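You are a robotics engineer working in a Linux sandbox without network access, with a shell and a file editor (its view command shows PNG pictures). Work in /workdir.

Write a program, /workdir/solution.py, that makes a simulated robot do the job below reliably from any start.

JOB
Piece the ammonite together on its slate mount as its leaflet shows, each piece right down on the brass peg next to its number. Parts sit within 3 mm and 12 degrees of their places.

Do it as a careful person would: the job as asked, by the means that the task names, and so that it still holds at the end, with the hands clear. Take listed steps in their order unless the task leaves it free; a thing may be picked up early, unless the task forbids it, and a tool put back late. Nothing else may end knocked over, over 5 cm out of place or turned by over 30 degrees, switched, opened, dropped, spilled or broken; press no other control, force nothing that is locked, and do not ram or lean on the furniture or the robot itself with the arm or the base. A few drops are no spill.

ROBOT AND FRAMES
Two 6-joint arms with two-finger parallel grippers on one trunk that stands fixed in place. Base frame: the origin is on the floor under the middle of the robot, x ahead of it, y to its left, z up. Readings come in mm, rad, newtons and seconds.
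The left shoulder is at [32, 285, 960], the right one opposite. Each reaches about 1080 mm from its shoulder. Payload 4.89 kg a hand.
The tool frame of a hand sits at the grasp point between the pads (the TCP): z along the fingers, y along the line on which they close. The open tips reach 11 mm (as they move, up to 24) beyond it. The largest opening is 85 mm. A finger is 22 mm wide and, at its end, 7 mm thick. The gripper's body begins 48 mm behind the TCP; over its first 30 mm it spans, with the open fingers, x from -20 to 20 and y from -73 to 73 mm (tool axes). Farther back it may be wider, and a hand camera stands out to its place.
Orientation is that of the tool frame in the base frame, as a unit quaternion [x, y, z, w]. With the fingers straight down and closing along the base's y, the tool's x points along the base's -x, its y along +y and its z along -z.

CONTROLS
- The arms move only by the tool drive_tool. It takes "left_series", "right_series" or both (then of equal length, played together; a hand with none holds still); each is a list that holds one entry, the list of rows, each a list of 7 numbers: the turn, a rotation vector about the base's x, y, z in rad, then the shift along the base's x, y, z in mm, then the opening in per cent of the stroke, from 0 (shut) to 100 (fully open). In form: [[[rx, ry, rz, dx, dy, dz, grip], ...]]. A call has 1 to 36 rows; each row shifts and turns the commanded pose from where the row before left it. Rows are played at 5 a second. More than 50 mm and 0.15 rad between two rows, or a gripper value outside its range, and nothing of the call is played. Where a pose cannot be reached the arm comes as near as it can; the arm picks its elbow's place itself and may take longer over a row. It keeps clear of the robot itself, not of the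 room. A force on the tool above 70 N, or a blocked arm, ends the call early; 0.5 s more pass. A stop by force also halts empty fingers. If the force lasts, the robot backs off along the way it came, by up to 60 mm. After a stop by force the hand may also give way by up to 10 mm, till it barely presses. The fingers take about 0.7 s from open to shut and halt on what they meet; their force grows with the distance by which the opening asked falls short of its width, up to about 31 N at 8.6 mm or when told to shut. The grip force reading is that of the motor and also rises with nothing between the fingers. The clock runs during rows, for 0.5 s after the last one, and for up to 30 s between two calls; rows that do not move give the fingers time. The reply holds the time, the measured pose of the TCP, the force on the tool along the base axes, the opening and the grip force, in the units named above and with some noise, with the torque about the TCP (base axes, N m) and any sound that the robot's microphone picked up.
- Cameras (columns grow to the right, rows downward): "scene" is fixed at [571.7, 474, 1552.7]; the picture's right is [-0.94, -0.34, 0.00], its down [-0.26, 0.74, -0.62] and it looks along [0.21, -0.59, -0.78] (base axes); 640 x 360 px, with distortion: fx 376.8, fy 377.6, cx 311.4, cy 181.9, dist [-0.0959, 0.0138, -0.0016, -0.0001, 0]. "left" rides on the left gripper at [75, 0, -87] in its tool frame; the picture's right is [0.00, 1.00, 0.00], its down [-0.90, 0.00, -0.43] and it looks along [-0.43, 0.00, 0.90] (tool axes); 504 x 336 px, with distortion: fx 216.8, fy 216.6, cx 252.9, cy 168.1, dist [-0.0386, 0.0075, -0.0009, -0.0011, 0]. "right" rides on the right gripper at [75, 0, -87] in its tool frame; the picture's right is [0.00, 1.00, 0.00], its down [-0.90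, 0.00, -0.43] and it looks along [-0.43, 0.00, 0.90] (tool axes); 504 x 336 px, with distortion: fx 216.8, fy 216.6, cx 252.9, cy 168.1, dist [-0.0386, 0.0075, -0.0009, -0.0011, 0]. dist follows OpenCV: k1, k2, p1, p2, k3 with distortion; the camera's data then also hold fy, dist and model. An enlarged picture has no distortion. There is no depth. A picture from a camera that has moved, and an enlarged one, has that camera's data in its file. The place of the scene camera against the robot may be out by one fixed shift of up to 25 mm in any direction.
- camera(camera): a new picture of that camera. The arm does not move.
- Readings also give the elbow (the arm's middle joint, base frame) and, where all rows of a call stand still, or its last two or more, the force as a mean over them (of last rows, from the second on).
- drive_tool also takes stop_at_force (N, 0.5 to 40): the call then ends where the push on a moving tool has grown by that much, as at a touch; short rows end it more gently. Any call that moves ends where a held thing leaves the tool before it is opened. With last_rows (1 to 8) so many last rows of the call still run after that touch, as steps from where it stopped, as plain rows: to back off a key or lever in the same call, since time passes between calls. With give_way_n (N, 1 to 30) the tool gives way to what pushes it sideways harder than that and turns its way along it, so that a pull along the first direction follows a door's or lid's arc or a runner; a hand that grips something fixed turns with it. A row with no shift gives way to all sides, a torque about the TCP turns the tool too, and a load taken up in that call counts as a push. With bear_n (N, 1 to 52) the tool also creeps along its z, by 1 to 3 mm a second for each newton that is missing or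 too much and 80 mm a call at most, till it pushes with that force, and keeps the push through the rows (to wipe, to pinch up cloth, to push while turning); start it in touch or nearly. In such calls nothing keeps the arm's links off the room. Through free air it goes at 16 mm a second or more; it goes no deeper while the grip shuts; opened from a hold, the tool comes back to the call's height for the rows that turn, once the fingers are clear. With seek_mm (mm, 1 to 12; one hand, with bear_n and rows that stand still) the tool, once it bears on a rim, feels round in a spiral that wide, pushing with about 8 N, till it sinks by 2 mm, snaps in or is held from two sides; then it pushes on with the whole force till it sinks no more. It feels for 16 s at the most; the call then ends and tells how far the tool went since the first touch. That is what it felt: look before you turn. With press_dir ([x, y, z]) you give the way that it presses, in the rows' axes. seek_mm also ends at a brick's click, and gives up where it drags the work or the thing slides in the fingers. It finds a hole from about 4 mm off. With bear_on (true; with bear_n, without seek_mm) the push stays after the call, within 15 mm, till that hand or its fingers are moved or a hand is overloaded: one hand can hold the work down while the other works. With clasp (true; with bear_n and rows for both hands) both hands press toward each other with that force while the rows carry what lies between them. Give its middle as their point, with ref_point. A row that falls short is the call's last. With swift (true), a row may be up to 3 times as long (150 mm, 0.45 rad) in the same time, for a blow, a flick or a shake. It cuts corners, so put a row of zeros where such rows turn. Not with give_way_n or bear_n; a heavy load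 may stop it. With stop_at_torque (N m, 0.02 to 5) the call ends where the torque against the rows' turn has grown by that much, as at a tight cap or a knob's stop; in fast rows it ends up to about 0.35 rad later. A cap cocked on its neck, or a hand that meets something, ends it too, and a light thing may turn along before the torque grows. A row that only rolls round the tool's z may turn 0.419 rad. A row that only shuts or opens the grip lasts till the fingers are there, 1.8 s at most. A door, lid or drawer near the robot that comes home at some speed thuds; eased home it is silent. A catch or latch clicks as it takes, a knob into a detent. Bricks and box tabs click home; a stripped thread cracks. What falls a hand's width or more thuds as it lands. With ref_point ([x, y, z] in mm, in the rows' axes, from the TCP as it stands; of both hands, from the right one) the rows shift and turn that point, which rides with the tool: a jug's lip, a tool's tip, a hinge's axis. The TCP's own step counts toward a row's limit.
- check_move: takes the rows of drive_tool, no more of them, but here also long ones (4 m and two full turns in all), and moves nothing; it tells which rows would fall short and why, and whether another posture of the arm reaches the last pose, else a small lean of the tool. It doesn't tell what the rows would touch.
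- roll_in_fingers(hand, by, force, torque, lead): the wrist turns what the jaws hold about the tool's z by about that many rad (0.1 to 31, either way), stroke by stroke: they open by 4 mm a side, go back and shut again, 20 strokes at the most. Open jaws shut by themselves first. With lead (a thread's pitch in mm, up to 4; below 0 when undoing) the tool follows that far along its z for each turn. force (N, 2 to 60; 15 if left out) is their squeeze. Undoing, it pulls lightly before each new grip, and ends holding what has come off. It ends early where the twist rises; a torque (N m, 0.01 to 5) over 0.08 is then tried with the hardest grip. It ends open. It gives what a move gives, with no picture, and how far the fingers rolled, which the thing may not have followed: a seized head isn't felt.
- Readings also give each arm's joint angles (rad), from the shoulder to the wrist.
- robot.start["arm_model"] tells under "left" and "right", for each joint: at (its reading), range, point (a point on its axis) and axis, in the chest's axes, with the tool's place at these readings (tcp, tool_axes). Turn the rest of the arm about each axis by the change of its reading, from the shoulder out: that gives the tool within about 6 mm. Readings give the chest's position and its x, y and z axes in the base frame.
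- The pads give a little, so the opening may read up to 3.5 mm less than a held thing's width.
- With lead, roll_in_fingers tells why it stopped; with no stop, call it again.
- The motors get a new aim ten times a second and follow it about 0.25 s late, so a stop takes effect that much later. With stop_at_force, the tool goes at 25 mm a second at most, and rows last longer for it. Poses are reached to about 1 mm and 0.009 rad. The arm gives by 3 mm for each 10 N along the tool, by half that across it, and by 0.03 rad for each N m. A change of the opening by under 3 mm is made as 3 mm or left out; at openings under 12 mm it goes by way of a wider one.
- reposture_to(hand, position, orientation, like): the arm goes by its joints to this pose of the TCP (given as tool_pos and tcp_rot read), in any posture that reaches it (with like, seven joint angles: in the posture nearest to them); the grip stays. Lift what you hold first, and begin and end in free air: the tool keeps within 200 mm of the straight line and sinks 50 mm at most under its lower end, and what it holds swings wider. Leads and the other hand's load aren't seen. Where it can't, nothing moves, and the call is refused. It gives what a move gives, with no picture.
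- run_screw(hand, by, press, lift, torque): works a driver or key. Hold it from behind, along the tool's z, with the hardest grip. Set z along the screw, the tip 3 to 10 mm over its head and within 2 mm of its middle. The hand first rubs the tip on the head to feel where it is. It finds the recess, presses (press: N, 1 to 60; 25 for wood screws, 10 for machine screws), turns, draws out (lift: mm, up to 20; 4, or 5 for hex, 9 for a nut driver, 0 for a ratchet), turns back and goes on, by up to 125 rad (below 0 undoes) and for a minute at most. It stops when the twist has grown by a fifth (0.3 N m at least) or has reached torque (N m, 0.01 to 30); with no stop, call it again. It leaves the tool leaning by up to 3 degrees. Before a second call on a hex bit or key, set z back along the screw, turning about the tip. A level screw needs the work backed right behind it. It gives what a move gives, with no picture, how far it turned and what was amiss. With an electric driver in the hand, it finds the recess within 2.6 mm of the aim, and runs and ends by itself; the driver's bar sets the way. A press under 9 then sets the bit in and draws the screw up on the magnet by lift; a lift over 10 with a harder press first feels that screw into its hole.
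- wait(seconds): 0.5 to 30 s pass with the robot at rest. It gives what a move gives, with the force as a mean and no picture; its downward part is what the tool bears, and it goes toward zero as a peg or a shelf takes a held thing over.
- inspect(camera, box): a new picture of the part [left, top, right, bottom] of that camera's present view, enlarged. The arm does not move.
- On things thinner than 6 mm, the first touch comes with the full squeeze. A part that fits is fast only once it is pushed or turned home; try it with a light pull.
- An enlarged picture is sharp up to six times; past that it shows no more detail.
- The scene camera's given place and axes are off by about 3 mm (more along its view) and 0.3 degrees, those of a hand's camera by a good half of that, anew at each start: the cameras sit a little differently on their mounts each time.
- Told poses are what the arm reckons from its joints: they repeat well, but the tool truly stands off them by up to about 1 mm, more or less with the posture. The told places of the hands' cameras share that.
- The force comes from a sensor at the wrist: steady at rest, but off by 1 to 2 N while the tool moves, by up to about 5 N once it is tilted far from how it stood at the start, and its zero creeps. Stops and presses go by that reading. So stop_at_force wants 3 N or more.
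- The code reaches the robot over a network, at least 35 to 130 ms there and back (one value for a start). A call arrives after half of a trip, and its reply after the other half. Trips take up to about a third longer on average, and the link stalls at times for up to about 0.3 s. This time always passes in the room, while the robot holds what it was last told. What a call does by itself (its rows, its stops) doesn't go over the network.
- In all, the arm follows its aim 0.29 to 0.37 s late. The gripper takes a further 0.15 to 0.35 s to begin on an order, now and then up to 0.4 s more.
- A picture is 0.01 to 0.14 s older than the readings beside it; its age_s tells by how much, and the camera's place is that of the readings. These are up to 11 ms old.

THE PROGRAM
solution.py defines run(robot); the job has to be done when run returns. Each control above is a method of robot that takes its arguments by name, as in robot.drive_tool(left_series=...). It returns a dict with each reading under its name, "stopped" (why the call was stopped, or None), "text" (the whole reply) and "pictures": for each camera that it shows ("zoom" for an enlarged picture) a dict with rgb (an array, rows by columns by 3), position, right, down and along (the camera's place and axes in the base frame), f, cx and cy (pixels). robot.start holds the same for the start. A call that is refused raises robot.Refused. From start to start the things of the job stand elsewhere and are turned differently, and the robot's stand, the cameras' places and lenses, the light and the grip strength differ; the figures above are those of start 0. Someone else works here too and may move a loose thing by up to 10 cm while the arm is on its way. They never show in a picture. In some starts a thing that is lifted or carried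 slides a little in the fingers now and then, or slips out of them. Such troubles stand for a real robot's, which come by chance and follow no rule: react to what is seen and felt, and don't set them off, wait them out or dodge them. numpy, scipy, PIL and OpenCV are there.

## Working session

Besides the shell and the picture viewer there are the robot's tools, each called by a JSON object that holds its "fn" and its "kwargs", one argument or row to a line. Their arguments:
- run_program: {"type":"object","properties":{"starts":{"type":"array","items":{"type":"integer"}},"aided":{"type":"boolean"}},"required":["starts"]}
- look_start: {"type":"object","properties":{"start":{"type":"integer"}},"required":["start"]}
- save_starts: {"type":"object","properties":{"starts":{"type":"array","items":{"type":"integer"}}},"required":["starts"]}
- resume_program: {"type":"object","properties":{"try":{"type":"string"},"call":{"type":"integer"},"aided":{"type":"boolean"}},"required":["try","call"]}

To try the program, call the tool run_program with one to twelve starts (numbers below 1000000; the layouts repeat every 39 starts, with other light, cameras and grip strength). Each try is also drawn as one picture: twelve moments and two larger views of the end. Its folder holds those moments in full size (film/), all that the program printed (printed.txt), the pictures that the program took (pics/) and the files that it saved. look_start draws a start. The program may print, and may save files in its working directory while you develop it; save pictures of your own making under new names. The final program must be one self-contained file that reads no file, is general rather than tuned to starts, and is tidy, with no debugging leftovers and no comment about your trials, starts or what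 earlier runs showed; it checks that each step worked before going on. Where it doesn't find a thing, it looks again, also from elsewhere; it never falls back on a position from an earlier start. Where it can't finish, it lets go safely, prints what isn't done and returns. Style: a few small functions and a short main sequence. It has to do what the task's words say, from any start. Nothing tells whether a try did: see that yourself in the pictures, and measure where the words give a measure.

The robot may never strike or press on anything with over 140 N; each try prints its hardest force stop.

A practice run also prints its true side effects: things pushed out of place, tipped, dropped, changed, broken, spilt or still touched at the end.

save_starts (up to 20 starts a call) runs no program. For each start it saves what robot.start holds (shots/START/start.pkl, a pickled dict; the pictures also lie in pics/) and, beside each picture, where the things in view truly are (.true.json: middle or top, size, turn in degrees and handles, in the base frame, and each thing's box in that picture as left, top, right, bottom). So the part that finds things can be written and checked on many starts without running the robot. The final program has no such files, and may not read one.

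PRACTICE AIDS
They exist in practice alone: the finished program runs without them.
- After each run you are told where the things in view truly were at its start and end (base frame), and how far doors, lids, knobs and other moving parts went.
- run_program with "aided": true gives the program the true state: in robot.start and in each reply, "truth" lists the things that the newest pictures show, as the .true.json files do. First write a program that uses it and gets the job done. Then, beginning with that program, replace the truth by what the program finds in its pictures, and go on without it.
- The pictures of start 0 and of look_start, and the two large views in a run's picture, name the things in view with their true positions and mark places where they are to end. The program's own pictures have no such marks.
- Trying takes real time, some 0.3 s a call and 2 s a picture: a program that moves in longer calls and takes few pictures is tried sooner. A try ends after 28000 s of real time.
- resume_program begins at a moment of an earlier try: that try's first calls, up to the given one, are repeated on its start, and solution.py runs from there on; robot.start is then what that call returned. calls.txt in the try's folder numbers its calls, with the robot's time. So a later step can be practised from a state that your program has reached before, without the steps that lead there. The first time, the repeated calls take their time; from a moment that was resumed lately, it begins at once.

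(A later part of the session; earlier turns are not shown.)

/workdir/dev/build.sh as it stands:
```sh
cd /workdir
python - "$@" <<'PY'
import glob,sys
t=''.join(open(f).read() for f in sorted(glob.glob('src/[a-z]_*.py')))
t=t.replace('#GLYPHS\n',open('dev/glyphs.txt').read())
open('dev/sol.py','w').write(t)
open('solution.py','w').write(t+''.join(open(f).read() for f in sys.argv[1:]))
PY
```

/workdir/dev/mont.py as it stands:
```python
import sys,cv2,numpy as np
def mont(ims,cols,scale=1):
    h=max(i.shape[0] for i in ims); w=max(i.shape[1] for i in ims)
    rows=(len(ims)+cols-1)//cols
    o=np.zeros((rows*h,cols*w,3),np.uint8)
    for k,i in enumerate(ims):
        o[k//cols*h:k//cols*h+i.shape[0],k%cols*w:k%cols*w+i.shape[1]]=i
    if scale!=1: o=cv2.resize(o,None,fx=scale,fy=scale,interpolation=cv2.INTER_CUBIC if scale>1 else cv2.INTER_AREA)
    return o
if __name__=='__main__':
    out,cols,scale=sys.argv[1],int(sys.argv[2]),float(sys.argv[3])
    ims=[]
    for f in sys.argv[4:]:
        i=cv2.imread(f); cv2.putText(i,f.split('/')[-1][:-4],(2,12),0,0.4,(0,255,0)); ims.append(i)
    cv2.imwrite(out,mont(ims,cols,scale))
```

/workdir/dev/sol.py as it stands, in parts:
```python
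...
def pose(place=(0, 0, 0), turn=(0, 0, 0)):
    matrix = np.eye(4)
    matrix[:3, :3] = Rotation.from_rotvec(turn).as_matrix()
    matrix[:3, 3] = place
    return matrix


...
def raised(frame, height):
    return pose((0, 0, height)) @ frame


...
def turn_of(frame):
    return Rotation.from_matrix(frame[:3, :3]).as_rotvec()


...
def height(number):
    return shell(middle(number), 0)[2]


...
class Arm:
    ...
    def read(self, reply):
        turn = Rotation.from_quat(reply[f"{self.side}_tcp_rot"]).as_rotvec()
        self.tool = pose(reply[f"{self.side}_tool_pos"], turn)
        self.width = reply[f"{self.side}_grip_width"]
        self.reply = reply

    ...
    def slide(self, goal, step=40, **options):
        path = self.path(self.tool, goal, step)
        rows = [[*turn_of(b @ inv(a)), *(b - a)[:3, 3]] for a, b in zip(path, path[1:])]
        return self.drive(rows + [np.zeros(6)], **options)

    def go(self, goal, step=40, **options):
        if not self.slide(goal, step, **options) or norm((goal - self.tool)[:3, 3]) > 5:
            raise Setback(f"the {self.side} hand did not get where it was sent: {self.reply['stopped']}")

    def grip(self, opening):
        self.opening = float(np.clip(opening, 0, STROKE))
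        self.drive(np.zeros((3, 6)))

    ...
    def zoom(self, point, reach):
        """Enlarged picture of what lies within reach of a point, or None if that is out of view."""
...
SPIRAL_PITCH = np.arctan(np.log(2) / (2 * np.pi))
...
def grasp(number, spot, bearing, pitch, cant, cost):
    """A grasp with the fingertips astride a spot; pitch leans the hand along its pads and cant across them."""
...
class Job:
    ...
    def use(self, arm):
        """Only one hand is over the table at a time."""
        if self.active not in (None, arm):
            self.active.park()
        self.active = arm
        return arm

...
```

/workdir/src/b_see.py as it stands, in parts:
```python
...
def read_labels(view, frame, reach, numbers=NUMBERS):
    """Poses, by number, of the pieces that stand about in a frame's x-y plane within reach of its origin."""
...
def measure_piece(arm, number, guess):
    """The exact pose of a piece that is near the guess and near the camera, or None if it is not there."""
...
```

```bash
cd /workdir; grep -v settle runs/010_start25/printed.txt | head -90; python dev/mont.py /tmp/a.png 4 .8 $(ls runs/010_start25/pics/*.png | tail -12)
```

```text
mount [768.3  16.  757.5] 499 255 542
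calibrated left [-1.7   0.16  0.12] [769.42  13.96 757.96]
calibrated right [ 1.05 -2.12 -0.25] [769.95  14.07 758.85]
survey [1, 2, 3, 4, 5, 6, 7, 8, 9, 10, 11, 12, 13, 14]
plan 1 left 0.6 21 None 105.0
  exact [ 0. -1. -1.] [ 736.  -181.8  739.9] [ 0.2 -0.5  0. ]
  in hand [ 0.9  -0.31 -0.77] [ 0.5 -0.3 -0.8] 19.6 [0.2, 1.2, -0.3]
  carry at 37
  in hand [0.01 0.93 0.07] [ 0.1 -0.1 -0. ] 19.6 [-0.2, 0.7, -0.4]
  mount [np.int64(340), np.int64(208)] [-0.01  0.49 -1.04]
  in hand [ 0.11  0.13 -0.09] [-0.1  0.1  0.1] 19.6 [0.0, 0.9, 0.3]
  down [-0.17  0.22 -0.47] [-0.3, 0.3, 2.6] None
  in hand [-0.1   1.15  1.36] [1.4 0.1 0.3] 19.6 [-0.3, 0.3, 2.6]
  RESULT 1 (array([-0.48,  1.14,  1.08]), array([1.2, 0.8, 0.3]))
plan 2 left 0.6 22 None 133.2
  exact [ 0.  -0.5 -0.6] [807.9 298.  739.8] [ 0.2  0.1 -0. ]
  in hand [ 0.78 -0.44 -0.4 ] [-0.8  0.2 -0.4] 21.2 [0.4, 0.1, 0.5]
  carry at 48
  in hand [0.7  0.71 0.3 ] [ 0.2  0.  -0. ] 21.2 [0.6, 1.4, 0.9]
  mount [np.int64(328), np.int64(175)] [ 0.31 -0.06  0.38]
  in hand [-0.56  0.22 -0.37] [-0. -0.  0.] 21.2 [1.4, 1.2, 0.6]
  down [-0.7   0.47  3.87] [0.5, 1.4, 0.6] stopped in row 7 (left hand): the force on the tool changed by as much as was asked; the commanded pose now lies on the row's line, as far along as the tool got
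  seek [-0.09  0.69 -0.84] clock: 161.3
left_tool_pos: [744.4, 33.2, 791.1]
left_tcp_rot: [-0.395, 0.919, -0.003, -0.004]
left_force: [1.7, -0.3, 1.4]
left_mean force: [0.86, 1.18, 8.03]
left_ft_torque: [-0.13, 0.09, 0.0]
left_grip_width: 21.2
left_grasp_force: 30.0
left_joint angles: [0.34, 0.899, 0.0, 1.182, 2.077, 1.56, 1.152]
left_elbow: [371.1, 302.9, 1224.9]
right_tool_pos: [490.2, -420.0, 1019.7]
right_tcp_rot: [-0.0
  in hand [ 0.13 -0.46  0.19] [-0.1  0.2  0.1] 21.2 [1.7, -0.3, 1.4]
  RESULT 2 (array([-0.05,  0.37, -0.76]), array([-0.2,  0. , -0.3]))
plan 3 right 0.3 25 None 89.2
  exact [0.2 0.  0.9] [ 677.4 -320.9  740.6] [ 0.6  0.3 -0. ]
  in hand [-0.23  0.67  0.59] [ 0.1  0.  -0.2] 24.0 [-0.4, -0.5, -0.4]
  carry at 48
  in hand [ 0.61 -0.12 -0.01] [ 0.1 -0.1 -0. ] 24.0 [-0.5, -0.8, -0.3]
  mount [np.int64(341), np.int64(203)] [-0.59  0.    0.91]
  in hand [-0.11  0.27 -0.21] [ 0.  -0.1  0. ] 24.0 [-0.4, -0.5, -0.1]
  down [ 0.31 -0.1  -0.36] [-0.7, -0.5, 2.6] None
  in hand [-0.01  1.1   0.86] [1.1 0.3 0.3] 24.0 [-0.7, -0.5, 2.6]
  RESULT 3 (array([0.1 , 0.9 , 0.37]), array([1.2, 0.7, 0.2]))
plan 4 left 1.8 26 None 171.2
  exact [-0.  -0.7 -0.8] [952.  165.1 740. ] [ 0.1  0.1 -0. ]
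  in hand [ 0.1  -0.62 -1.1 ] [-0.1 -0.1  0.1] 25.2 [0.3, 1.2, -1.7]
  carry at 49
  in hand [-0.54 -0.11  0.48] [-0.2  0.1 -0.1] 25.2 [0.5, 1.4, -0.8]
  mount [np.int64(350), np.int64(224)] [ 0.44 -0.4  -0.6 ]
  in hand [-0.06  0.05  0.09] [-0.1  0.1  0.1] 25.2 [0.4, 0.8, 0.2]
  down [ 0.08  0.38 -0.29] [1.5, -1.5, 4.1] None
  in hand [-0.15  0.78  0.68] [0.9 0.2 0.3] 25.2 [1.5, -1.5, 4.1]
  RESULT 4 (array([-0.13,  1.28,  0.06]), array([0.7, 0.4, 0. ]))
plan 5 left 0.3 29 None 245.5
  exact [ 0.1 -0.6 -0.7] [632.1 364.7 739.8] [-0.2 -0.3  0. ]
  in hand [-0.08  0.53  0.85] [ 0.7  0.1 -0.6] 28.4 [0.6, 0.9, -0.1]
  carry at 48
  in hand [-1.03 -1.67  0.19] [-0.2 -0.1 -0. ] 28.4 [1.4, 1.5, -0.2]
  mount [np.int64(229), np.int64(143)] [ 0.11 -0.02 -0.3 ]
  in hand [-0.15 -0.15 -0.19] [ 0.   0.1 -0. ] 28.4 [0.1, 1.5, 0.8]
  down [-0.05  0.24 -0.26] [-0.4, 0.7, 3.9] None
  in hand [0.06 0.92 0.72] [0.7 0.3 0.1] 28.4 [-0.4, 0.7, 3.9]
  RESULT 5 (array([-0.12,  1.32,  0.63]), array([ 0.7,  0.2, -0.1]))
plan 6 right 0.3 30 None 211.5
  exact [0.2 0.1 0.8] [ 821.8 -205.8  740.5] [ 0.1 -0.   0. ]
  in hand [0.62 0.5  0.04] [ 0.2 -0.2  0.3] 29.6 [-0.1, -0.6, -1.0]
  carry at 54
  in hand [-0.6   0.45 -0.21] [-0.2  0.2 -0.1] 29.6 [-0.2, -1.0, -0.7]
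  mount [np.int64(176), np.int64(91)] [0.35 0.32 0.88]
  in hand [-0.26  0.03  0.21] [0.  0.  0.1] 29.6 [-0.2, 0.0, -0.4]
  down [ 0.45  0.51 -0.2 ] [-0.7, -0.8, 4.0] None
  in hand [-0.15  1.1   0.88] [1.  0.2 0.2] 29.6 [-0.7, -0.8, 4.0]
  RESULT 6 (array([0.46, 1.36, 0.71]), array([1. , 0.1, 0.2]))
plan 7 right 0.3 33 None 327.5
  exact [ 0.2 -0.3 -0.5] [ 892.8 -292.6  741.1] [-0.   0.4  0. ]
  in hand [-0.52  1.12 -0.1 ] [ 0.2 -0.1 -0.3] 32.5 [-0.3, 0.0, -1.5]
  carry at 55
  in hand [ 0.37  0.34 -0.34] [ 0.1  0.3 -0.1] 32.5 [-0.3, -0.8, -1.3]
  mount [np.int64(130), np.int64(56)] [ 0.02 -0.21 -0.13]
  in hand [-0.08  0.06  0.11] [-0.  -0.   0.1] 32.5 [0.0, -0.3, -0.8]
  down [-0.24  0.56  0.13] [-1.1, 0.1, 3.6] None
  in hand [0.11 0.82 0.42] [ 0.6  0.2 -0. ] 32.5 [-1.1, 0.1, 3.6]
  RESULT 7 (array([-0.18,  1.37,  1.09]), array([ 0.6,  0.2, -0.3]))
plan 8 left 0.0 35 None 290.4
  exact [-0.  -0.3 -0.1] [794.2 206.8 740.1] [ 0.2  0.2 -0. ]
  in hand [-0.21 -0.13  0.01] [ 0.3  0.4 -0.1] 34.8 [1.1, 0.9, 0.1]
  carry at 55
```

View /tmp/a.png

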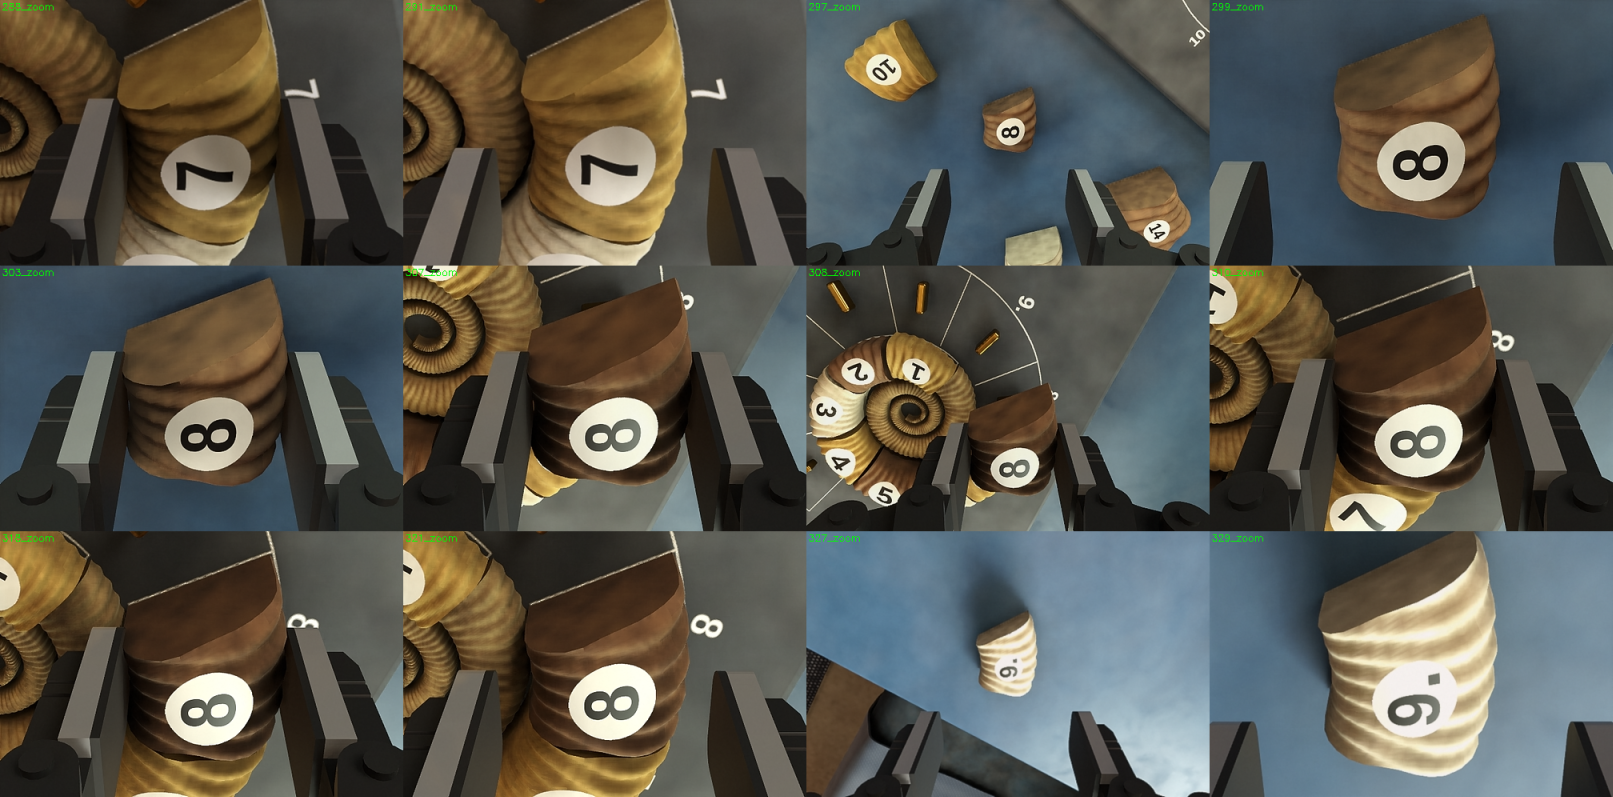

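```bash
cd /workdir; tail -8 runs/010_start25/calls.txt; ls runs/010_start25/film; cat > dev/x_grip.py <<'EOF'

def run(robot):
    job=Job(robot); S=job.scene
    arm=job.use(job.arms[1]); arm.correction=pose((1.05,-2.12,-0.25))
    S.mount=pose((769.95,14.07,758.6),(0,0,np.radians(-86.2)))
    S.loose[9]=pose((761.9,-322.6,740.8),(0,0,np.radians(40)))
    S.loose[11]=pose((672,-217,740.8),(0,0,np.radians(-19)))
    S.loose[13]=pose((903,-203,740.8),(0,0,np.radians(-142)))
    for k,share,sq in ((9,.64,0),(9,.64,3),(9,.56,0),(9,.56,3),(9,.48,0),(11,.62,0),(11,.62,3),(11,.54,0),(13,.6,0),(13,.6,3),(13,.52,0)):
        h=grasp(k,(0,0,share*height(k)),np.pi/2-SPIRAL_PITCH,0,0,0)
        arm.opening=h.width+14; arm.go(raised(S.loose[k]@h.tool,70)); arm.go(raised(S.loose[k]@h.tool,30))
        t=arm.tool; v=arm.zoom(S.loose[k][:3,3]+[0,0,20],35); print('stale',(v.told@inv(arm.mounting)-t)[:3,3].round(2))
        p=S.loose[k]=read_labels(v,S.loose[k],25)[k]
        arm.go(p@h.tool,step=5); z0=arm.tool[2,3]
        arm.grip(h.width-sq if sq else 0)
        r=arm.reply; print(k,share,sq,'want',h.width,'got',arm.width,r['right_grasp_force'],r['right_force'],'dz %.1f'%(arm.tool[2,3]-z0),r['stopped'])
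        robot.camera(camera='right')
        ok=arm.slide(raised(arm.tool,8),step=3); r=robot.wait(seconds=4); arm.read(r)
        q=measure_piece(arm,k,raised(p,8)); print('   lifted',ok,arm.width,None if q is None else ((inv(p)@q)[:3,3].round(1),np.degrees(turn_of(inv(p)@q)).round(1)),r['right_mean force'])
        arm.slide(raised(arm.tool,-9),step=2,stop_at_force=4); arm.grip(h.width+14); arm.slide(raised(arm.tool,70))
EOF
bash dev/build.sh dev/x_grip.py
```

```text
285 419.1 s drive_tool
286 421.8 s drive_tool
287 421.9 s inspect
288 425.2 s drive_tool
289 425.2 s inspect
290 427.5 s drive_tool
291 429.2 s drive_tool
292 430.2 s drive_tool
00_0s.png
01_27s.png
02_47s.png
03_73s.png
04_98s.png
05_128s.png
06_152s.png
07_192s.png
08_242s.png
09_301s.png
10_355s.png
11_430s.png
```

{"fn": "run_program", "kwargs": {
  "starts": [25],
  "aided": true
}}

```text
start 25: the program ran to its end; ended at 207 s after 132 calls; force stops 1, the hardest at 70 N; side effects: none; picture: runs/011_start25/film.png
truly, at the start (base frame, mm): slate mount middle [757.0, 5.0, 754.0], turned -86.0 degrees; ammonite piece middle [737.0, -184.0, 750.0], turned 144.0 degrees; ammonite piece middle [809.0, 297.0, 750.0], turned 178.0 degrees; ammonite piece middle [679.0, -320.0, 751.0], turned -106.0 degrees; ammonite piece middle [954.0, 165.0, 751.0], turned -162.0 degrees; ammonite piece middle [631.0, 364.0, 752.0], turned 42.0 degrees; ammonite piece middle [823.0, -207.0, 753.0], turned 149.0 degrees; ammonite piece middle [895.0, -292.0, 754.0], turned -111.0 degrees; ammonite piece middle [796.0, 207.0, 754.0], turned -133.0 degrees; ammonite piece middle [760.0, -323.0, 755.0], turned 40.0 degrees; ammonite piece middle [871.0, 223.0, 756.0], turned -9.0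 degrees; ammonite piece middle [671.0, -217.0, 757.0], turned -19.0 degrees; ammonite piece middle [700.0, 286.0, 758.0], turned -135.0 degrees; ammonite piece middle [904.0, -203.0, 759.0], turned -142.0 degrees; ammonite piece middle [674.0, 192.0, 760.0], turned 80.0 degrees
truly, at the end (base frame, mm): slate mount middle [757.0, 5.0, 754.0], turned -86.0 degrees; ammonite piece middle [737.0, -184.0, 750.0], turned 144.0 degrees; ammonite piece middle [809.0, 297.0, 750.0], turned 178.0 degrees; ammonite piece middle [679.0, -320.0, 751.0], turned -106.0 degrees; ammonite piece middle [954.0, 165.0, 751.0], turned -162.0 degrees; ammonite piece middle [631.0, 364.0, 752.0], turned 42.0 degrees; ammonite piece middle [823.0, -207.0, 753.0], turned 149.0 degrees; ammonite piece middle [895.0, -292.0, 754.0], turned -111.0 degrees; ammonite piece middle [796.0, 207.0, 754.0], turned -133.0 degrees; ammonite piece middle [758.0, -323.0, 755.0], turned 31.0 degrees; ammonite piece middle [871.0, 223.0, 756.0], turned -9.0 degrees; ammonite piece middle [671.0, -215.0, 757.0], turned -25.0 degrees; ammonite piece middle [700.0, 286.0, 758.0], turned -135.0 degrees; ammonite piece middle [905.0, -203.0, 759.0], turned -141.0 degrees; ammonite piece middle [674.0, 192.0, 760.0], turned 80.0 degrees; ammonite leaflet middle [1145.0, -12.0, 873.0], turned -93.0 degrees
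stale [-0.25  0.95  0.21]
9 0.64 0 want 37 got 0.0 24.4 [0.0, -0.3, 0.3] dz 11.6 stopped in row 3 (right hand): the force on the tool passed its limit at 70 N (the readings are from after the stop); the commanded pose is now the measured one
   lifted True 0.0 None [-0.18, -0.28, -0.44]
stale [-0.38  0.95  0.34]
9 0.64 3 want 37 got 35.6 0.2 [-0.1, -0.5, 0.2] dz 0.1 stopped in row 3 (right hand): the held thing left the tool; the commanded pose is now the measured one
   lifted True 33.5 (array([-0.8,  0. ,  0.1]), array([-0.3,  0. , -3.7])) [-0.13, 0.04, -0.63]
stale [0.2  0.93 0.44]
9 0.56 0 want 37 got 36.4 29.2 [0.3, -0.2, 0.1] dz 0.4 None
   lifted True 36.4 (array([-0.5,  0.3,  7.8]), array([-0.4, -0.3, -1.2])) [-0.36, -0.24, -1.26]
stale [-0.16  0.61  0.33]
9 0.56 3 want 37 got 36.9 17.4 [-0.2, 0.0, 0.5] dz 0.0 None
   lifted True 36.4 (array([-0. , -0.1,  8. ]), array([-0.1,  0.1, -0. ])) [-0.01, -0.23, -1.5]
stale [-0.02  0.79  0.39]
9 0.48 0 want 38 got 37.6 29.5 [-0.4, 0.0, 0.6] dz 0.1 None
   lifted True 37.6 (array([ 0.1, -0.3,  7.8]), array([-0.2,  0. , -0.5])) [-0.29, -0.28, -1.23]
stale [0.16 0.51 0.22]
11 0.62 0 want 42 got 38.0 30.0 [-0.4, -0.7, 8.5] dz 4.6 None
   lifted True 0.0 None [0.38, 0.51, 8.37]
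stale [0.37 0.52 0.32]
11 0.62 3 want 42 got 41.2 17.3 [-0.4, -0.4, 0.3] dz 0.0 None
   lifted True 41.2 (array([-0.6, -0.1,  7.9]), array([-0.1,  0.4, -0.2])) [-0.41, -0.28, -1.62]
stale [0.53 0.48 0.01]
11 0.54 0 want 43 got 41.6 30.0 [-0.5, 0.0, 0.3] dz 0.1 None
   lifted True 41.6 (array([-0.5,  0.1,  8. ]), array([-0. ,  0.3, -0.2])) [-0.05, -0.12, -1.86]
stale [-0.31  0.07  0.4 ]
13 0.6 0 want 47 got 46.4 29.5 [-0.1, 0.1, 0.3] dz -0.1 None
   lifted True 46.4 (array([-0. ,  1. ,  7.4]), array([0.3, 0.1, 0.3])) [-0.42, -0.34, -2.48]
stale [-0.28 -0.42  0.24]
13 0.6 3 want 47 got 46.4 16.7 [-0.6, -0.6, 0.8] dz 0.0 None
   lifted True 46.4 (array([-0.3,  0.3,  7.2]), array([ 0.5, -0.1, -0.3])) [-0.22, -0.53, -2.46]
stale [-0.49 -0.31 -0.04]
13 0.52 0 want 49 got 47.2 29.6 [-0.2, -0.7, 0.0] dz -0.2 None
   lifted True 46.8 (array([-0.1,  0.7,  7.5]), array([ 0.5,  0.1, -0.4])) [-0.28, -0.58, -1.95]
```

```bash
cd /workdir && cat dev/build.sh && wc -l src/* && cat src/a_kit.py src/b_see.py
```

```text
cd /workdir
python - "$@" <<'PY'
import glob,sys
t=''.join(open(f).read() for f in sorted(glob.glob('src/[a-z]_*.py')))
t=t.replace('#GLYPHS\n',open('dev/glyphs.txt').read())
open('dev/sol.py','w').write(t)
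open('solution.py','w').write(t+''.join(open(f).read() for f in sys.argv[1:]))
PY
  160 src/a_kit.py
  217 src/b_see.py
  111 src/c_arm.py
  142 src/d_plan.py
  214 src/e_job.py
  844 total
"""Piece the ammonite together on its slate mount.

Lengths are in mm and angles in rad. A pose is a 4 x 4 matrix. The mount's frame has its origin on the
slate under the middle of the spiral. A piece's frame has its origin in the middle of its underside,
where the slot for the peg is, with x pointing away from the middle of the spiral.
"""
from collections import namedtuple
from functools import lru_cache
from itertools import islice, product

import cv2
import numpy as np
from numpy.linalg import inv, norm
from scipy.ndimage import gaussian_filter1d
from scipy.optimize import least_squares
from scipy.spatial.transform import Rotation

# The kit: where the spiral is cut, and the numbers in the leaflet's order.
CUTS = np.radians([156, 208, 250, 300, 338, 384, 418, 461, 493, 534, 564, 602, 630, 665, 695])
NUMBERS = range(1, len(CUTS))
SLATE_CORNERS = np.array([[-117, -125, 0], [133, -125, 0], [133, 95, 0], [-117, 95, 0]], float)
SLATE_THICKNESS = 18
PEG_HEIGHT = 7
# How far outside the spiral the slate's outer numbers are printed.
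NUMBER_GAPS = {5: 4.85, 6: 4.85, 7: 4.85, 8: 4.85, 9: 5.85, 10: 5.4, 11: 6.3, 12: 5.8, 13: 5.9, 14: 5.7}

# Outlines of the printed figures as "right,down" corners; a label's radius is 200.
FIGURES = {
#GLYPHS
}


# ---------------------------------------------------------------- poses

def pose(place=(0, 0, 0), turn=(0, 0, 0)):
    matrix = np.eye(4)
    matrix[:3, :3] = Rotation.from_rotvec(turn).as_matrix()
    matrix[:3, 3] = place
    return matrix


def spin(angle):
    return pose(turn=(0, 0, angle))


def raised(frame, height):
    return pose((0, 0, height)) @ frame


def carry(frame, points):
    return np.asarray(points, float) @ frame[:3, :3].T + frame[:3, 3]


def turn_of(frame):
    return Rotation.from_matrix(frame[:3, :3]).as_rotvec()


def heading(vector):
    return np.arctan2(vector[1], vector[0])


def lean_of(frame, axis=1):
    """The turn that tilts a frame's z away from straight up (axis 1) or straight down (axis -1)."""
    hinge = np.cross([0, 0, axis], frame[:3, 2])
    return hinge / max(norm(hinge), 1e-9) * np.arctan2(norm(hinge), axis * frame[2, 2])


def apart(one, other):
    """Distance and angle between two poses."""
    return norm((one - other)[:3, 3]), norm(turn_of(one @ inv(other)))


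def wrap(angle):
    return (angle + np.pi) % (2 * np.pi) - np.pi


# ---------------------------------------------------------------- the kit's shape

def whorl(angle):
    """Outer radius of the shell; the inner one is half of it."""
    return 108 * 2 ** ((angle - CUTS[-1]) / (2 * np.pi))


def polar(radius, angle, height=0):
    return np.stack(np.broadcast_arrays(radius * np.cos(angle), radius * np.sin(angle), height), -1)


def shell(angle, across):
    """Point on the shell's back; across runs from -1 at the inner wall to 1 at the outer one."""
    radius = whorl(angle)
    dome = 0.36 + 0.64 * (1 - np.abs(across) ** 2.8) ** (1 / 2.8)
    return polar(0.75 * radius + across * (radius / 4 - 0.66), angle, (6.35 + 0.3116 * radius) * dome)


def middle(number):
    return (CUTS[number - 1] + CUTS[number]) / 2


def height(number):
    return shell(middle(number), 0)[2]


@lru_cache(None)
def seat(number):
    """Pose of a piece on the mount."""
    return spin(middle(number)) @ pose((0.75 * whorl(middle(number)), 0, 0))


@lru_cache(None)
def surface(number):
    """Points all over a piece's back and walls."""
    angles = np.linspace(CUTS[number - 1] + 0.012, CUTS[number] - 0.012, 21)
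    back = shell(angles[:, None], np.sin(np.linspace(-np.pi / 2, np.pi / 2, 21)))
    walls = [back[:, [0, -1]] * [1, 1, share] for share in (0, 0.5)]
    return carry(inv(seat(number)), np.hstack([back, *walls]).reshape(-1, 3))


def in_shell(points, first, last, margin, flatten=1.0):
    """Whether any of these points of the mount's frame is within margin of the shell between two angles."""
    radius, centre = np.hypot(points[:, 0], points[:, 1]) + 1e-6, (first + last) / 2
    angle = centre + wrap(np.arctan2(points[:, 1], points[:, 0]) - centre)
    across = (np.abs(radius - 0.75 * whorl(angle)) - margin) / (whorl(angle) / 4 - 0.66)
    over = (across < 1) & (np.abs(angle - centre) < (last - first) / 2 + margin / radius)
    return (points[over, 2] < shell(angle[over], across[over].clip(0, 1))[:, 2] * flatten + margin).any()


def over_slate(points, margin):
    return ((points[:, :2] > SLATE_CORNERS[0, :2] - margin) & (points[:, :2] < SLATE_CORNERS[2, :2] + margin)).all(1)


def label_radius(number):
    return min(0.161 * whorl(middle(number)), 9.05)


def on_label(number, spots):
    """Points of a piece under these (right, down) spots of its label."""
    radius, size = whorl(middle(number)), label_radius(number)
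    angle = middle(number) + spots[..., 0] * size / (0.75 * radius)
    across = spots[..., 1] * size / (1 + 2.75 / radius) / (radius / 4 - 0.66)
    return carry(inv(seat(number)), shell(angle, across.clip(-1, 1)))


def numeral(number):
    """Outlines of a printed number, in label radii."""
    text = f"{number}." if number in (6, 9) else str(number)
    widths = np.array([100 if figure == "." else 200 for figure in text])
    centres = np.cumsum(widths) - widths / 2 - widths.sum() / 2
    scale = (0.714 if number > 9 else 1) / 200
    return [(np.array([corner.split(",") for corner in outline.split()], float) + [centre, 0]) * scale
            for figure, centre in zip(text, centres) for outline in FIGURES[figure].split("/")]


def dashes(lines, spacing, closed=False):
    """Cut lines into short stretches, each given by its two ends."""
    found = []
    for line in lines:
        for start, end in zip(line, np.roll(line, -1, 0) if closed else line[1:]):
            count = max(1, round(norm(end - start) / spacing))
            found += [start + np.outer([i + 0.45, i + 0.55], end - start) / count for i in range(count)]
    return np.array(found)


# ---------------------------------------------------------------- pictures

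class View:
    """A picture and the pose of its camera."""

    def __init__(self, picture, correction=np.eye(4)):
        axes = np.stack([picture[axis] for axis in ("right", "down", "along")], 1)
        self.told = pose(picture["position"], Rotation.from_matrix(axes).as_rotvec())
        self.camera = self.told @ correction
        self.rgb = picture["rgb"].astype(np.float32)
        self.focal = np.array([picture["f"], picture.get("fy", picture["f"])])
        self.centre = np.array([picture["cx"], picture["cy"]])
        self.lens = picture.get("dist", np.zeros(5))

    def project(self, points):
        seen = carry(inv(self.camera), points)
        x, y = (np.clip(seen[..., i] / np.maximum(seen[..., 2], 1e-3), -2, 2) for i in (0, 1))
        k1, k2, p1, p2, k3 = self.lens
        r2 = x * x + y * y
        bulge = 1 + r2 * (k1 + r2 * (k2 + r2 * k3))
        bent = [x * bulge + 2 * p1 * x * y + p2 * (r2 + 2 * x * x),
                y * bulge + 2 * p2 * x * y + p1 * (r2 + 2 * y * y)]
        return np.stack(bent, -1) * self.focal + self.centre

    def scale(self, point):
        """Pixels per mm at a point."""
        return self.focal[0] / max(carry(inv(self.camera), point)[2], 1)

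    def colours(self, pixels):
        """The colours on a grid of pixels, NaN outside the picture."""
        return cv2.remap(self.rgb, pixels.astype(np.float32), None, cv2.INTER_LINEAR,
                         borderValue=(np.nan,) * 3)

    def flattened(self, frame, reach, step):
        """Points and brightness of a square in a frame's x-y plane; rows run along x, columns along y."""
        axis = np.arange(-reach, reach + step / 2, step)
        points = np.stack(np.broadcast_arrays(axis[:, None], axis, 0), -1)
        return points, np.nan_to_num(self.colours(self.project(carry(frame, points))).min(2), nan=255)


def ink_edge(colours, blur):
    """Strength of a step from dark to bright along each row."""
    return gaussian_filter1d(colours.min(2), blur, order=1) * blur * 2.5


def any_edge(colours, blur):
    return norm(gaussian_filter1d(colours, blur, axis=1, order=1), axis=2) * blur * 2.5


def white_line(colours, blur):
    smooth, side = gaussian_filter1d(colours.min(2), blur), int(4 * blur)
    flanks = np.array([np.roll(smooth, side, 1), np.roll(smooth, -side, 1)])
    return np.where(smooth - flanks.max(0) > 10, smooth - flanks.mean(0), 0)


def locate(view, stretches, strength, width, span):
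    """Search span mm to either side of each stretch: is it seen, at which pixel, and across what."""
    ends, scale = view.project(stretches), view.scale(stretches.mean((0, 1)))
    along = ends[:, 1] - ends[:, 0]
    across = along[:, ::-1] * [1, -1] / (norm(along, axis=1, keepdims=True) + 1e-9)
    blur = max(1.2, 2 * width * scale)
    rim, count = int(5 * blur), max(3, int(2 * span * scale))
    offsets = np.arange(-count - rim, count + rim + 1) / 2
    colours = view.colours(ends.mean(1)[:, None] + offsets[:, None] * across[:, None])
    score = np.nan_to_num(strength(colours, blur))[:, rim:-rim]
    peak = score[:, 1:-1].argmax(1) + 1
    before, top, after = (score[np.arange(len(score)), peak + i] for i in (-1, 0, 1))
    offset = offsets[peak + rim] + (before - after) / (4 * np.minimum(before - 2 * top + after, -1e-6))
    seen = (top > 11) & (top >= np.maximum(before, after)) & np.isfinite(colours).all((1, 2))
    return seen, ends.mean(1) + offset[:, None] * across, across / scale


def track(view, marks, guess, slack, spans):
    """Fit a thing's pose to a picture of its marks, within slack of the guess.

    Returns the pose and, for each set of marks, how many were found where the pose puts them.
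    """
    shift, pixel = np.zeros(6), 1 / view.scale(guess[:3, 3])
    noise, stiffness = 0.04 + 0.35 * pixel, 1 / np.square(slack)
    points = np.concatenate([stretches.mean(1) for stretches, _, _ in marks])
    for span in np.maximum(spans, 1.5 * pixel):
        now = guess @ pose(shift[:3], shift[3:])
        hits = [locate(view, carry(now, stretches), strength, width, span) for stretches, strength, width in marks]
        seen, pixels, across = map(np.concatenate, zip(*hits))

        def misses(trial):
            return ((view.project(carry(guess @ pose(trial[:3], trial[3:]), points)) - pixels) * across).sum(1)

        for _ in range(4):
            miss = misses(shift)
            slopes = np.stack([(misses(shift + step) - miss) / 1e-5 for step in np.eye(6) * 1e-5], 1)
            weighted = slopes.T * seen / (1 + (2.5 * miss / span) ** 2) ** 2 / noise ** 2
            shift -= np.linalg.solve(weighted @ slopes + np.diag(stiffness), weighted @ miss + stiffness * shift)
    found = np.split(seen & (np.abs(misses(shift)) < span / 2), np.cumsum([len(hit[0]) for hit in hits])[:-1])
    return guess @ pose(shift[:3], shift[3:]), [part.sum() for part in found]


# ---------------------------------------------------------------- finding the mount

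@lru_cache(None)
def printed_marks(covered):
    """Stretches of the white lines and numbers that this many pieces leave bare on the slate."""
    angles = np.arange(CUTS[covered] + 0.05, CUTS[-1], 0.03)
    lines = [polar(whorl(angles) - 0.5, angles)]
    lines += [polar(whorl(cut) * np.array([0.55, 0.96]), cut) for cut in CUTS[min(covered + 1, 14):]]
    figures = [np.c_[outline[::-1] * [1, -1] * (6.3 if number > 9 else 5.8), np.zeros(len(outline))]
               + polar(whorl(middle(number)) + gap, middle(number))
               for number, gap in NUMBER_GAPS.items() for outline in numeral(number)]
    return [(dashes(lines, 2), white_line, 0.25), (dashes(figures, 2, closed=True), ink_edge, 0.15)]


def spot_mount(view, centre, covered):
    """Rough pose of the mount within 300 mm of centre, whose height is taken for that of the slate."""
    step, size = 1.5, 80
    points, grey = view.flattened(pose(centre), 420, step)
    ridges = cv2.morphologyEx(grey, cv2.MORPH_TOPHAT, np.ones((5, 5)))
    ridges = cv2.GaussianBlur(np.minimum(ridges, 40), (0, 0), 1.2)
    marks = np.concatenate([stretches[:, 0] for stretches, _, _ in printed_marks(covered)])
    best = (-np.inf, None)
    for angle in np.radians(np.arange(0, 360, 2)):
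        pattern = np.zeros((2 * size + 1, 2 * size + 1), np.float32)
        pattern[tuple(np.round(carry(spin(angle), marks)[:, :2] / step + size).astype(int).T)] = 1
        pattern = cv2.GaussianBlur(pattern, (0, 0), 1) - cv2.GaussianBlur(pattern, (0, 0), 3)
        _, score, _, (column, row) = cv2.minMaxLoc(cv2.matchTemplate(ridges, pattern, cv2.TM_CCORR))
        if score > best[0]:
            best = (score, pose(centre + points[row + size, column + size], (0, 0, angle)))
    return best[1]


def calibrate(views, mounts):
    """How a hand's camera truly sits, and the mount's pose, from its fits in views from several sides."""
    def misfit(trial):
        correction, mount = pose(trial[:3], trial[3:6]), mounts[0] @ pose(trial[6:9], trial[9:])
        gaps = [inv(mount) @ view.told @ correction @ inv(view.camera) @ seen for view, seen in zip(views, mounts)]
        return np.r_[np.ravel([[*gap[:3, 3], *150 * turn_of(gap)] for gap in gaps]),
                     trial[:3] / 10, trial[3:6] * 50, lean_of(mount) * 300]

    best = least_squares(misfit, np.zeros(12), x_scale=np.repeat([1, 0.01, 1, 0.01], 3), loss="soft_l1").x
    return pose(best[:3], best[3:6]), mounts[0] @ pose(best[6:9], best[9:])


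# ---------------------------------------------------------------- finding the pieces

LABEL_DISC = (np.hypot(*np.mgrid[-12:13, -12:13]) < 11).astype(np.float32)
PIECE_SLACK = (10, 10, 1.5, 0.03, 0.03, 0.3)


@lru_cache(None)
def label_patterns(number):
    """The label's picture, 12 pixels to its radius, at every 10 degrees that the piece may be turned."""
    drawing = np.zeros((125, 125), np.float32)
    cv2.fillPoly(drawing, [np.round(outline * 60 + 62).astype(np.int32) for outline in numeral(number)], 1)
    patterns = []
    for degrees in range(0, 360, 10):
        turned = cv2.warpAffine(drawing, cv2.getRotationMatrix2D((62, 62), degrees, 1), (125, 125))
        pattern = cv2.GaussianBlur(turned, (0, 0), 3.5)[2::5, 2::5]
        pattern = (pattern - pattern[LABEL_DISC > 0].mean()) * LABEL_DISC
        patterns.append(pattern / norm(pattern))
    return patterns


def spot_labels(view, number, frame, reach):
    """Rough poses, in a frame's x-y plane and within reach of its origin, at which a piece's label matches."""
    size = label_radius(number)
    points, grey = view.flattened(frame @ pose((0, 0, height(number))), reach + size, size / 12.5)
    paper = cv2.morphologyEx(grey, cv2.MORPH_CLOSE, np.ones((7, 7)))
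    ink = cv2.GaussianBlur((paper - grey) / (paper + 20), (0, 0), 0.7)
    total, squares = (cv2.matchTemplate(image, LABEL_DISC, cv2.TM_CCORR) for image in (ink, ink ** 2))
    spread = np.sqrt(np.maximum(squares - total ** 2 / LABEL_DISC.sum(), 0.05 ** 2 * LABEL_DISC.sum()))
    scores = np.array([cv2.matchTemplate(ink, pattern, cv2.TM_CCORR) for pattern in label_patterns(number)])
    best = scores.max(0) / spread
    peaks = np.argwhere((best > 0.6) & (best == cv2.dilate(best, np.ones((25, 25)))))
    return [frame @ pose(points[row + 12, column + 12], (0, 0, np.radians(10 * scores[:, row, column].argmax())))
            for row, column in sorted(peaks, key=lambda peak: -best[tuple(peak)])[:4]]


@lru_cache(None)
def piece_marks(number, end=None):
    """Stretches of a piece's number and label and, if asked for, of the foot of one of its two ends."""
    rim = polar(1, np.linspace(2 * np.pi, 0, 41))[:, :2]
    marks = [(on_label(number, dashes(numeral(number), 0.08, closed=True)), ink_edge, 0.12),
             (on_label(number, dashes([rim], 1)), ink_edge, 0.12)]
    if end is not None:
        cut = CUTS[number - 1 + end]
        foot = polar(whorl(cut) * np.array([0.56, 0.92]), cut) + polar(0.69 - 1.38 * end, cut + np.pi / 2)
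        marks.append((carry(inv(seat(number)), dashes([foot], 1)), any_edge, 0.15))
    return marks


def read_labels(view, frame, reach, numbers=NUMBERS):
    """Poses, by number, of the pieces that stand about in a frame's x-y plane within reach of its origin."""
    fits = []
    for number in numbers:
        marks = piece_marks(number)
        for guess in spot_labels(view, number, frame, reach):
            piece, (ink, rim) = track(view, marks, guess, PIECE_SLACK, (1.5, 1, 0.6, 0.5))
            if ink > 0.75 * len(marks[0][0]) and rim > 0.25 * len(marks[1][0]):
                fits.append(((ink + 2 * rim) * label_radius(number), number, piece))
    pieces, taken = {}, []
    for _, number, piece in sorted(fits, key=lambda fit: -fit[0]):
        pixel = view.project(carry(piece, [0, 0, height(number)]))
        if all(norm(pixel - other) > 12 * view.scale(piece[:3, 3]) for other in taken):
            pieces.setdefault(number, piece)
            taken.append(pixel)
    return pieces


def measure_piece(arm, number, guess):
    """The exact pose of a piece that is near the guess and near the camera, or None if it is not there."""
    view = arm.zoom(carry(guess, [0, 0, height(number) / 2]), 14 + height(number) / 2)
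    piece = view and read_labels(view, guess, 14).get(number)
    if piece is None:
        return None
    end = int(carry(inv(piece), view.camera[:3, 3])[1] > 0)
    return track(view, piece_marks(number, end), piece, PIECE_SLACK, (1, 0.6, 0.4))[0]
```

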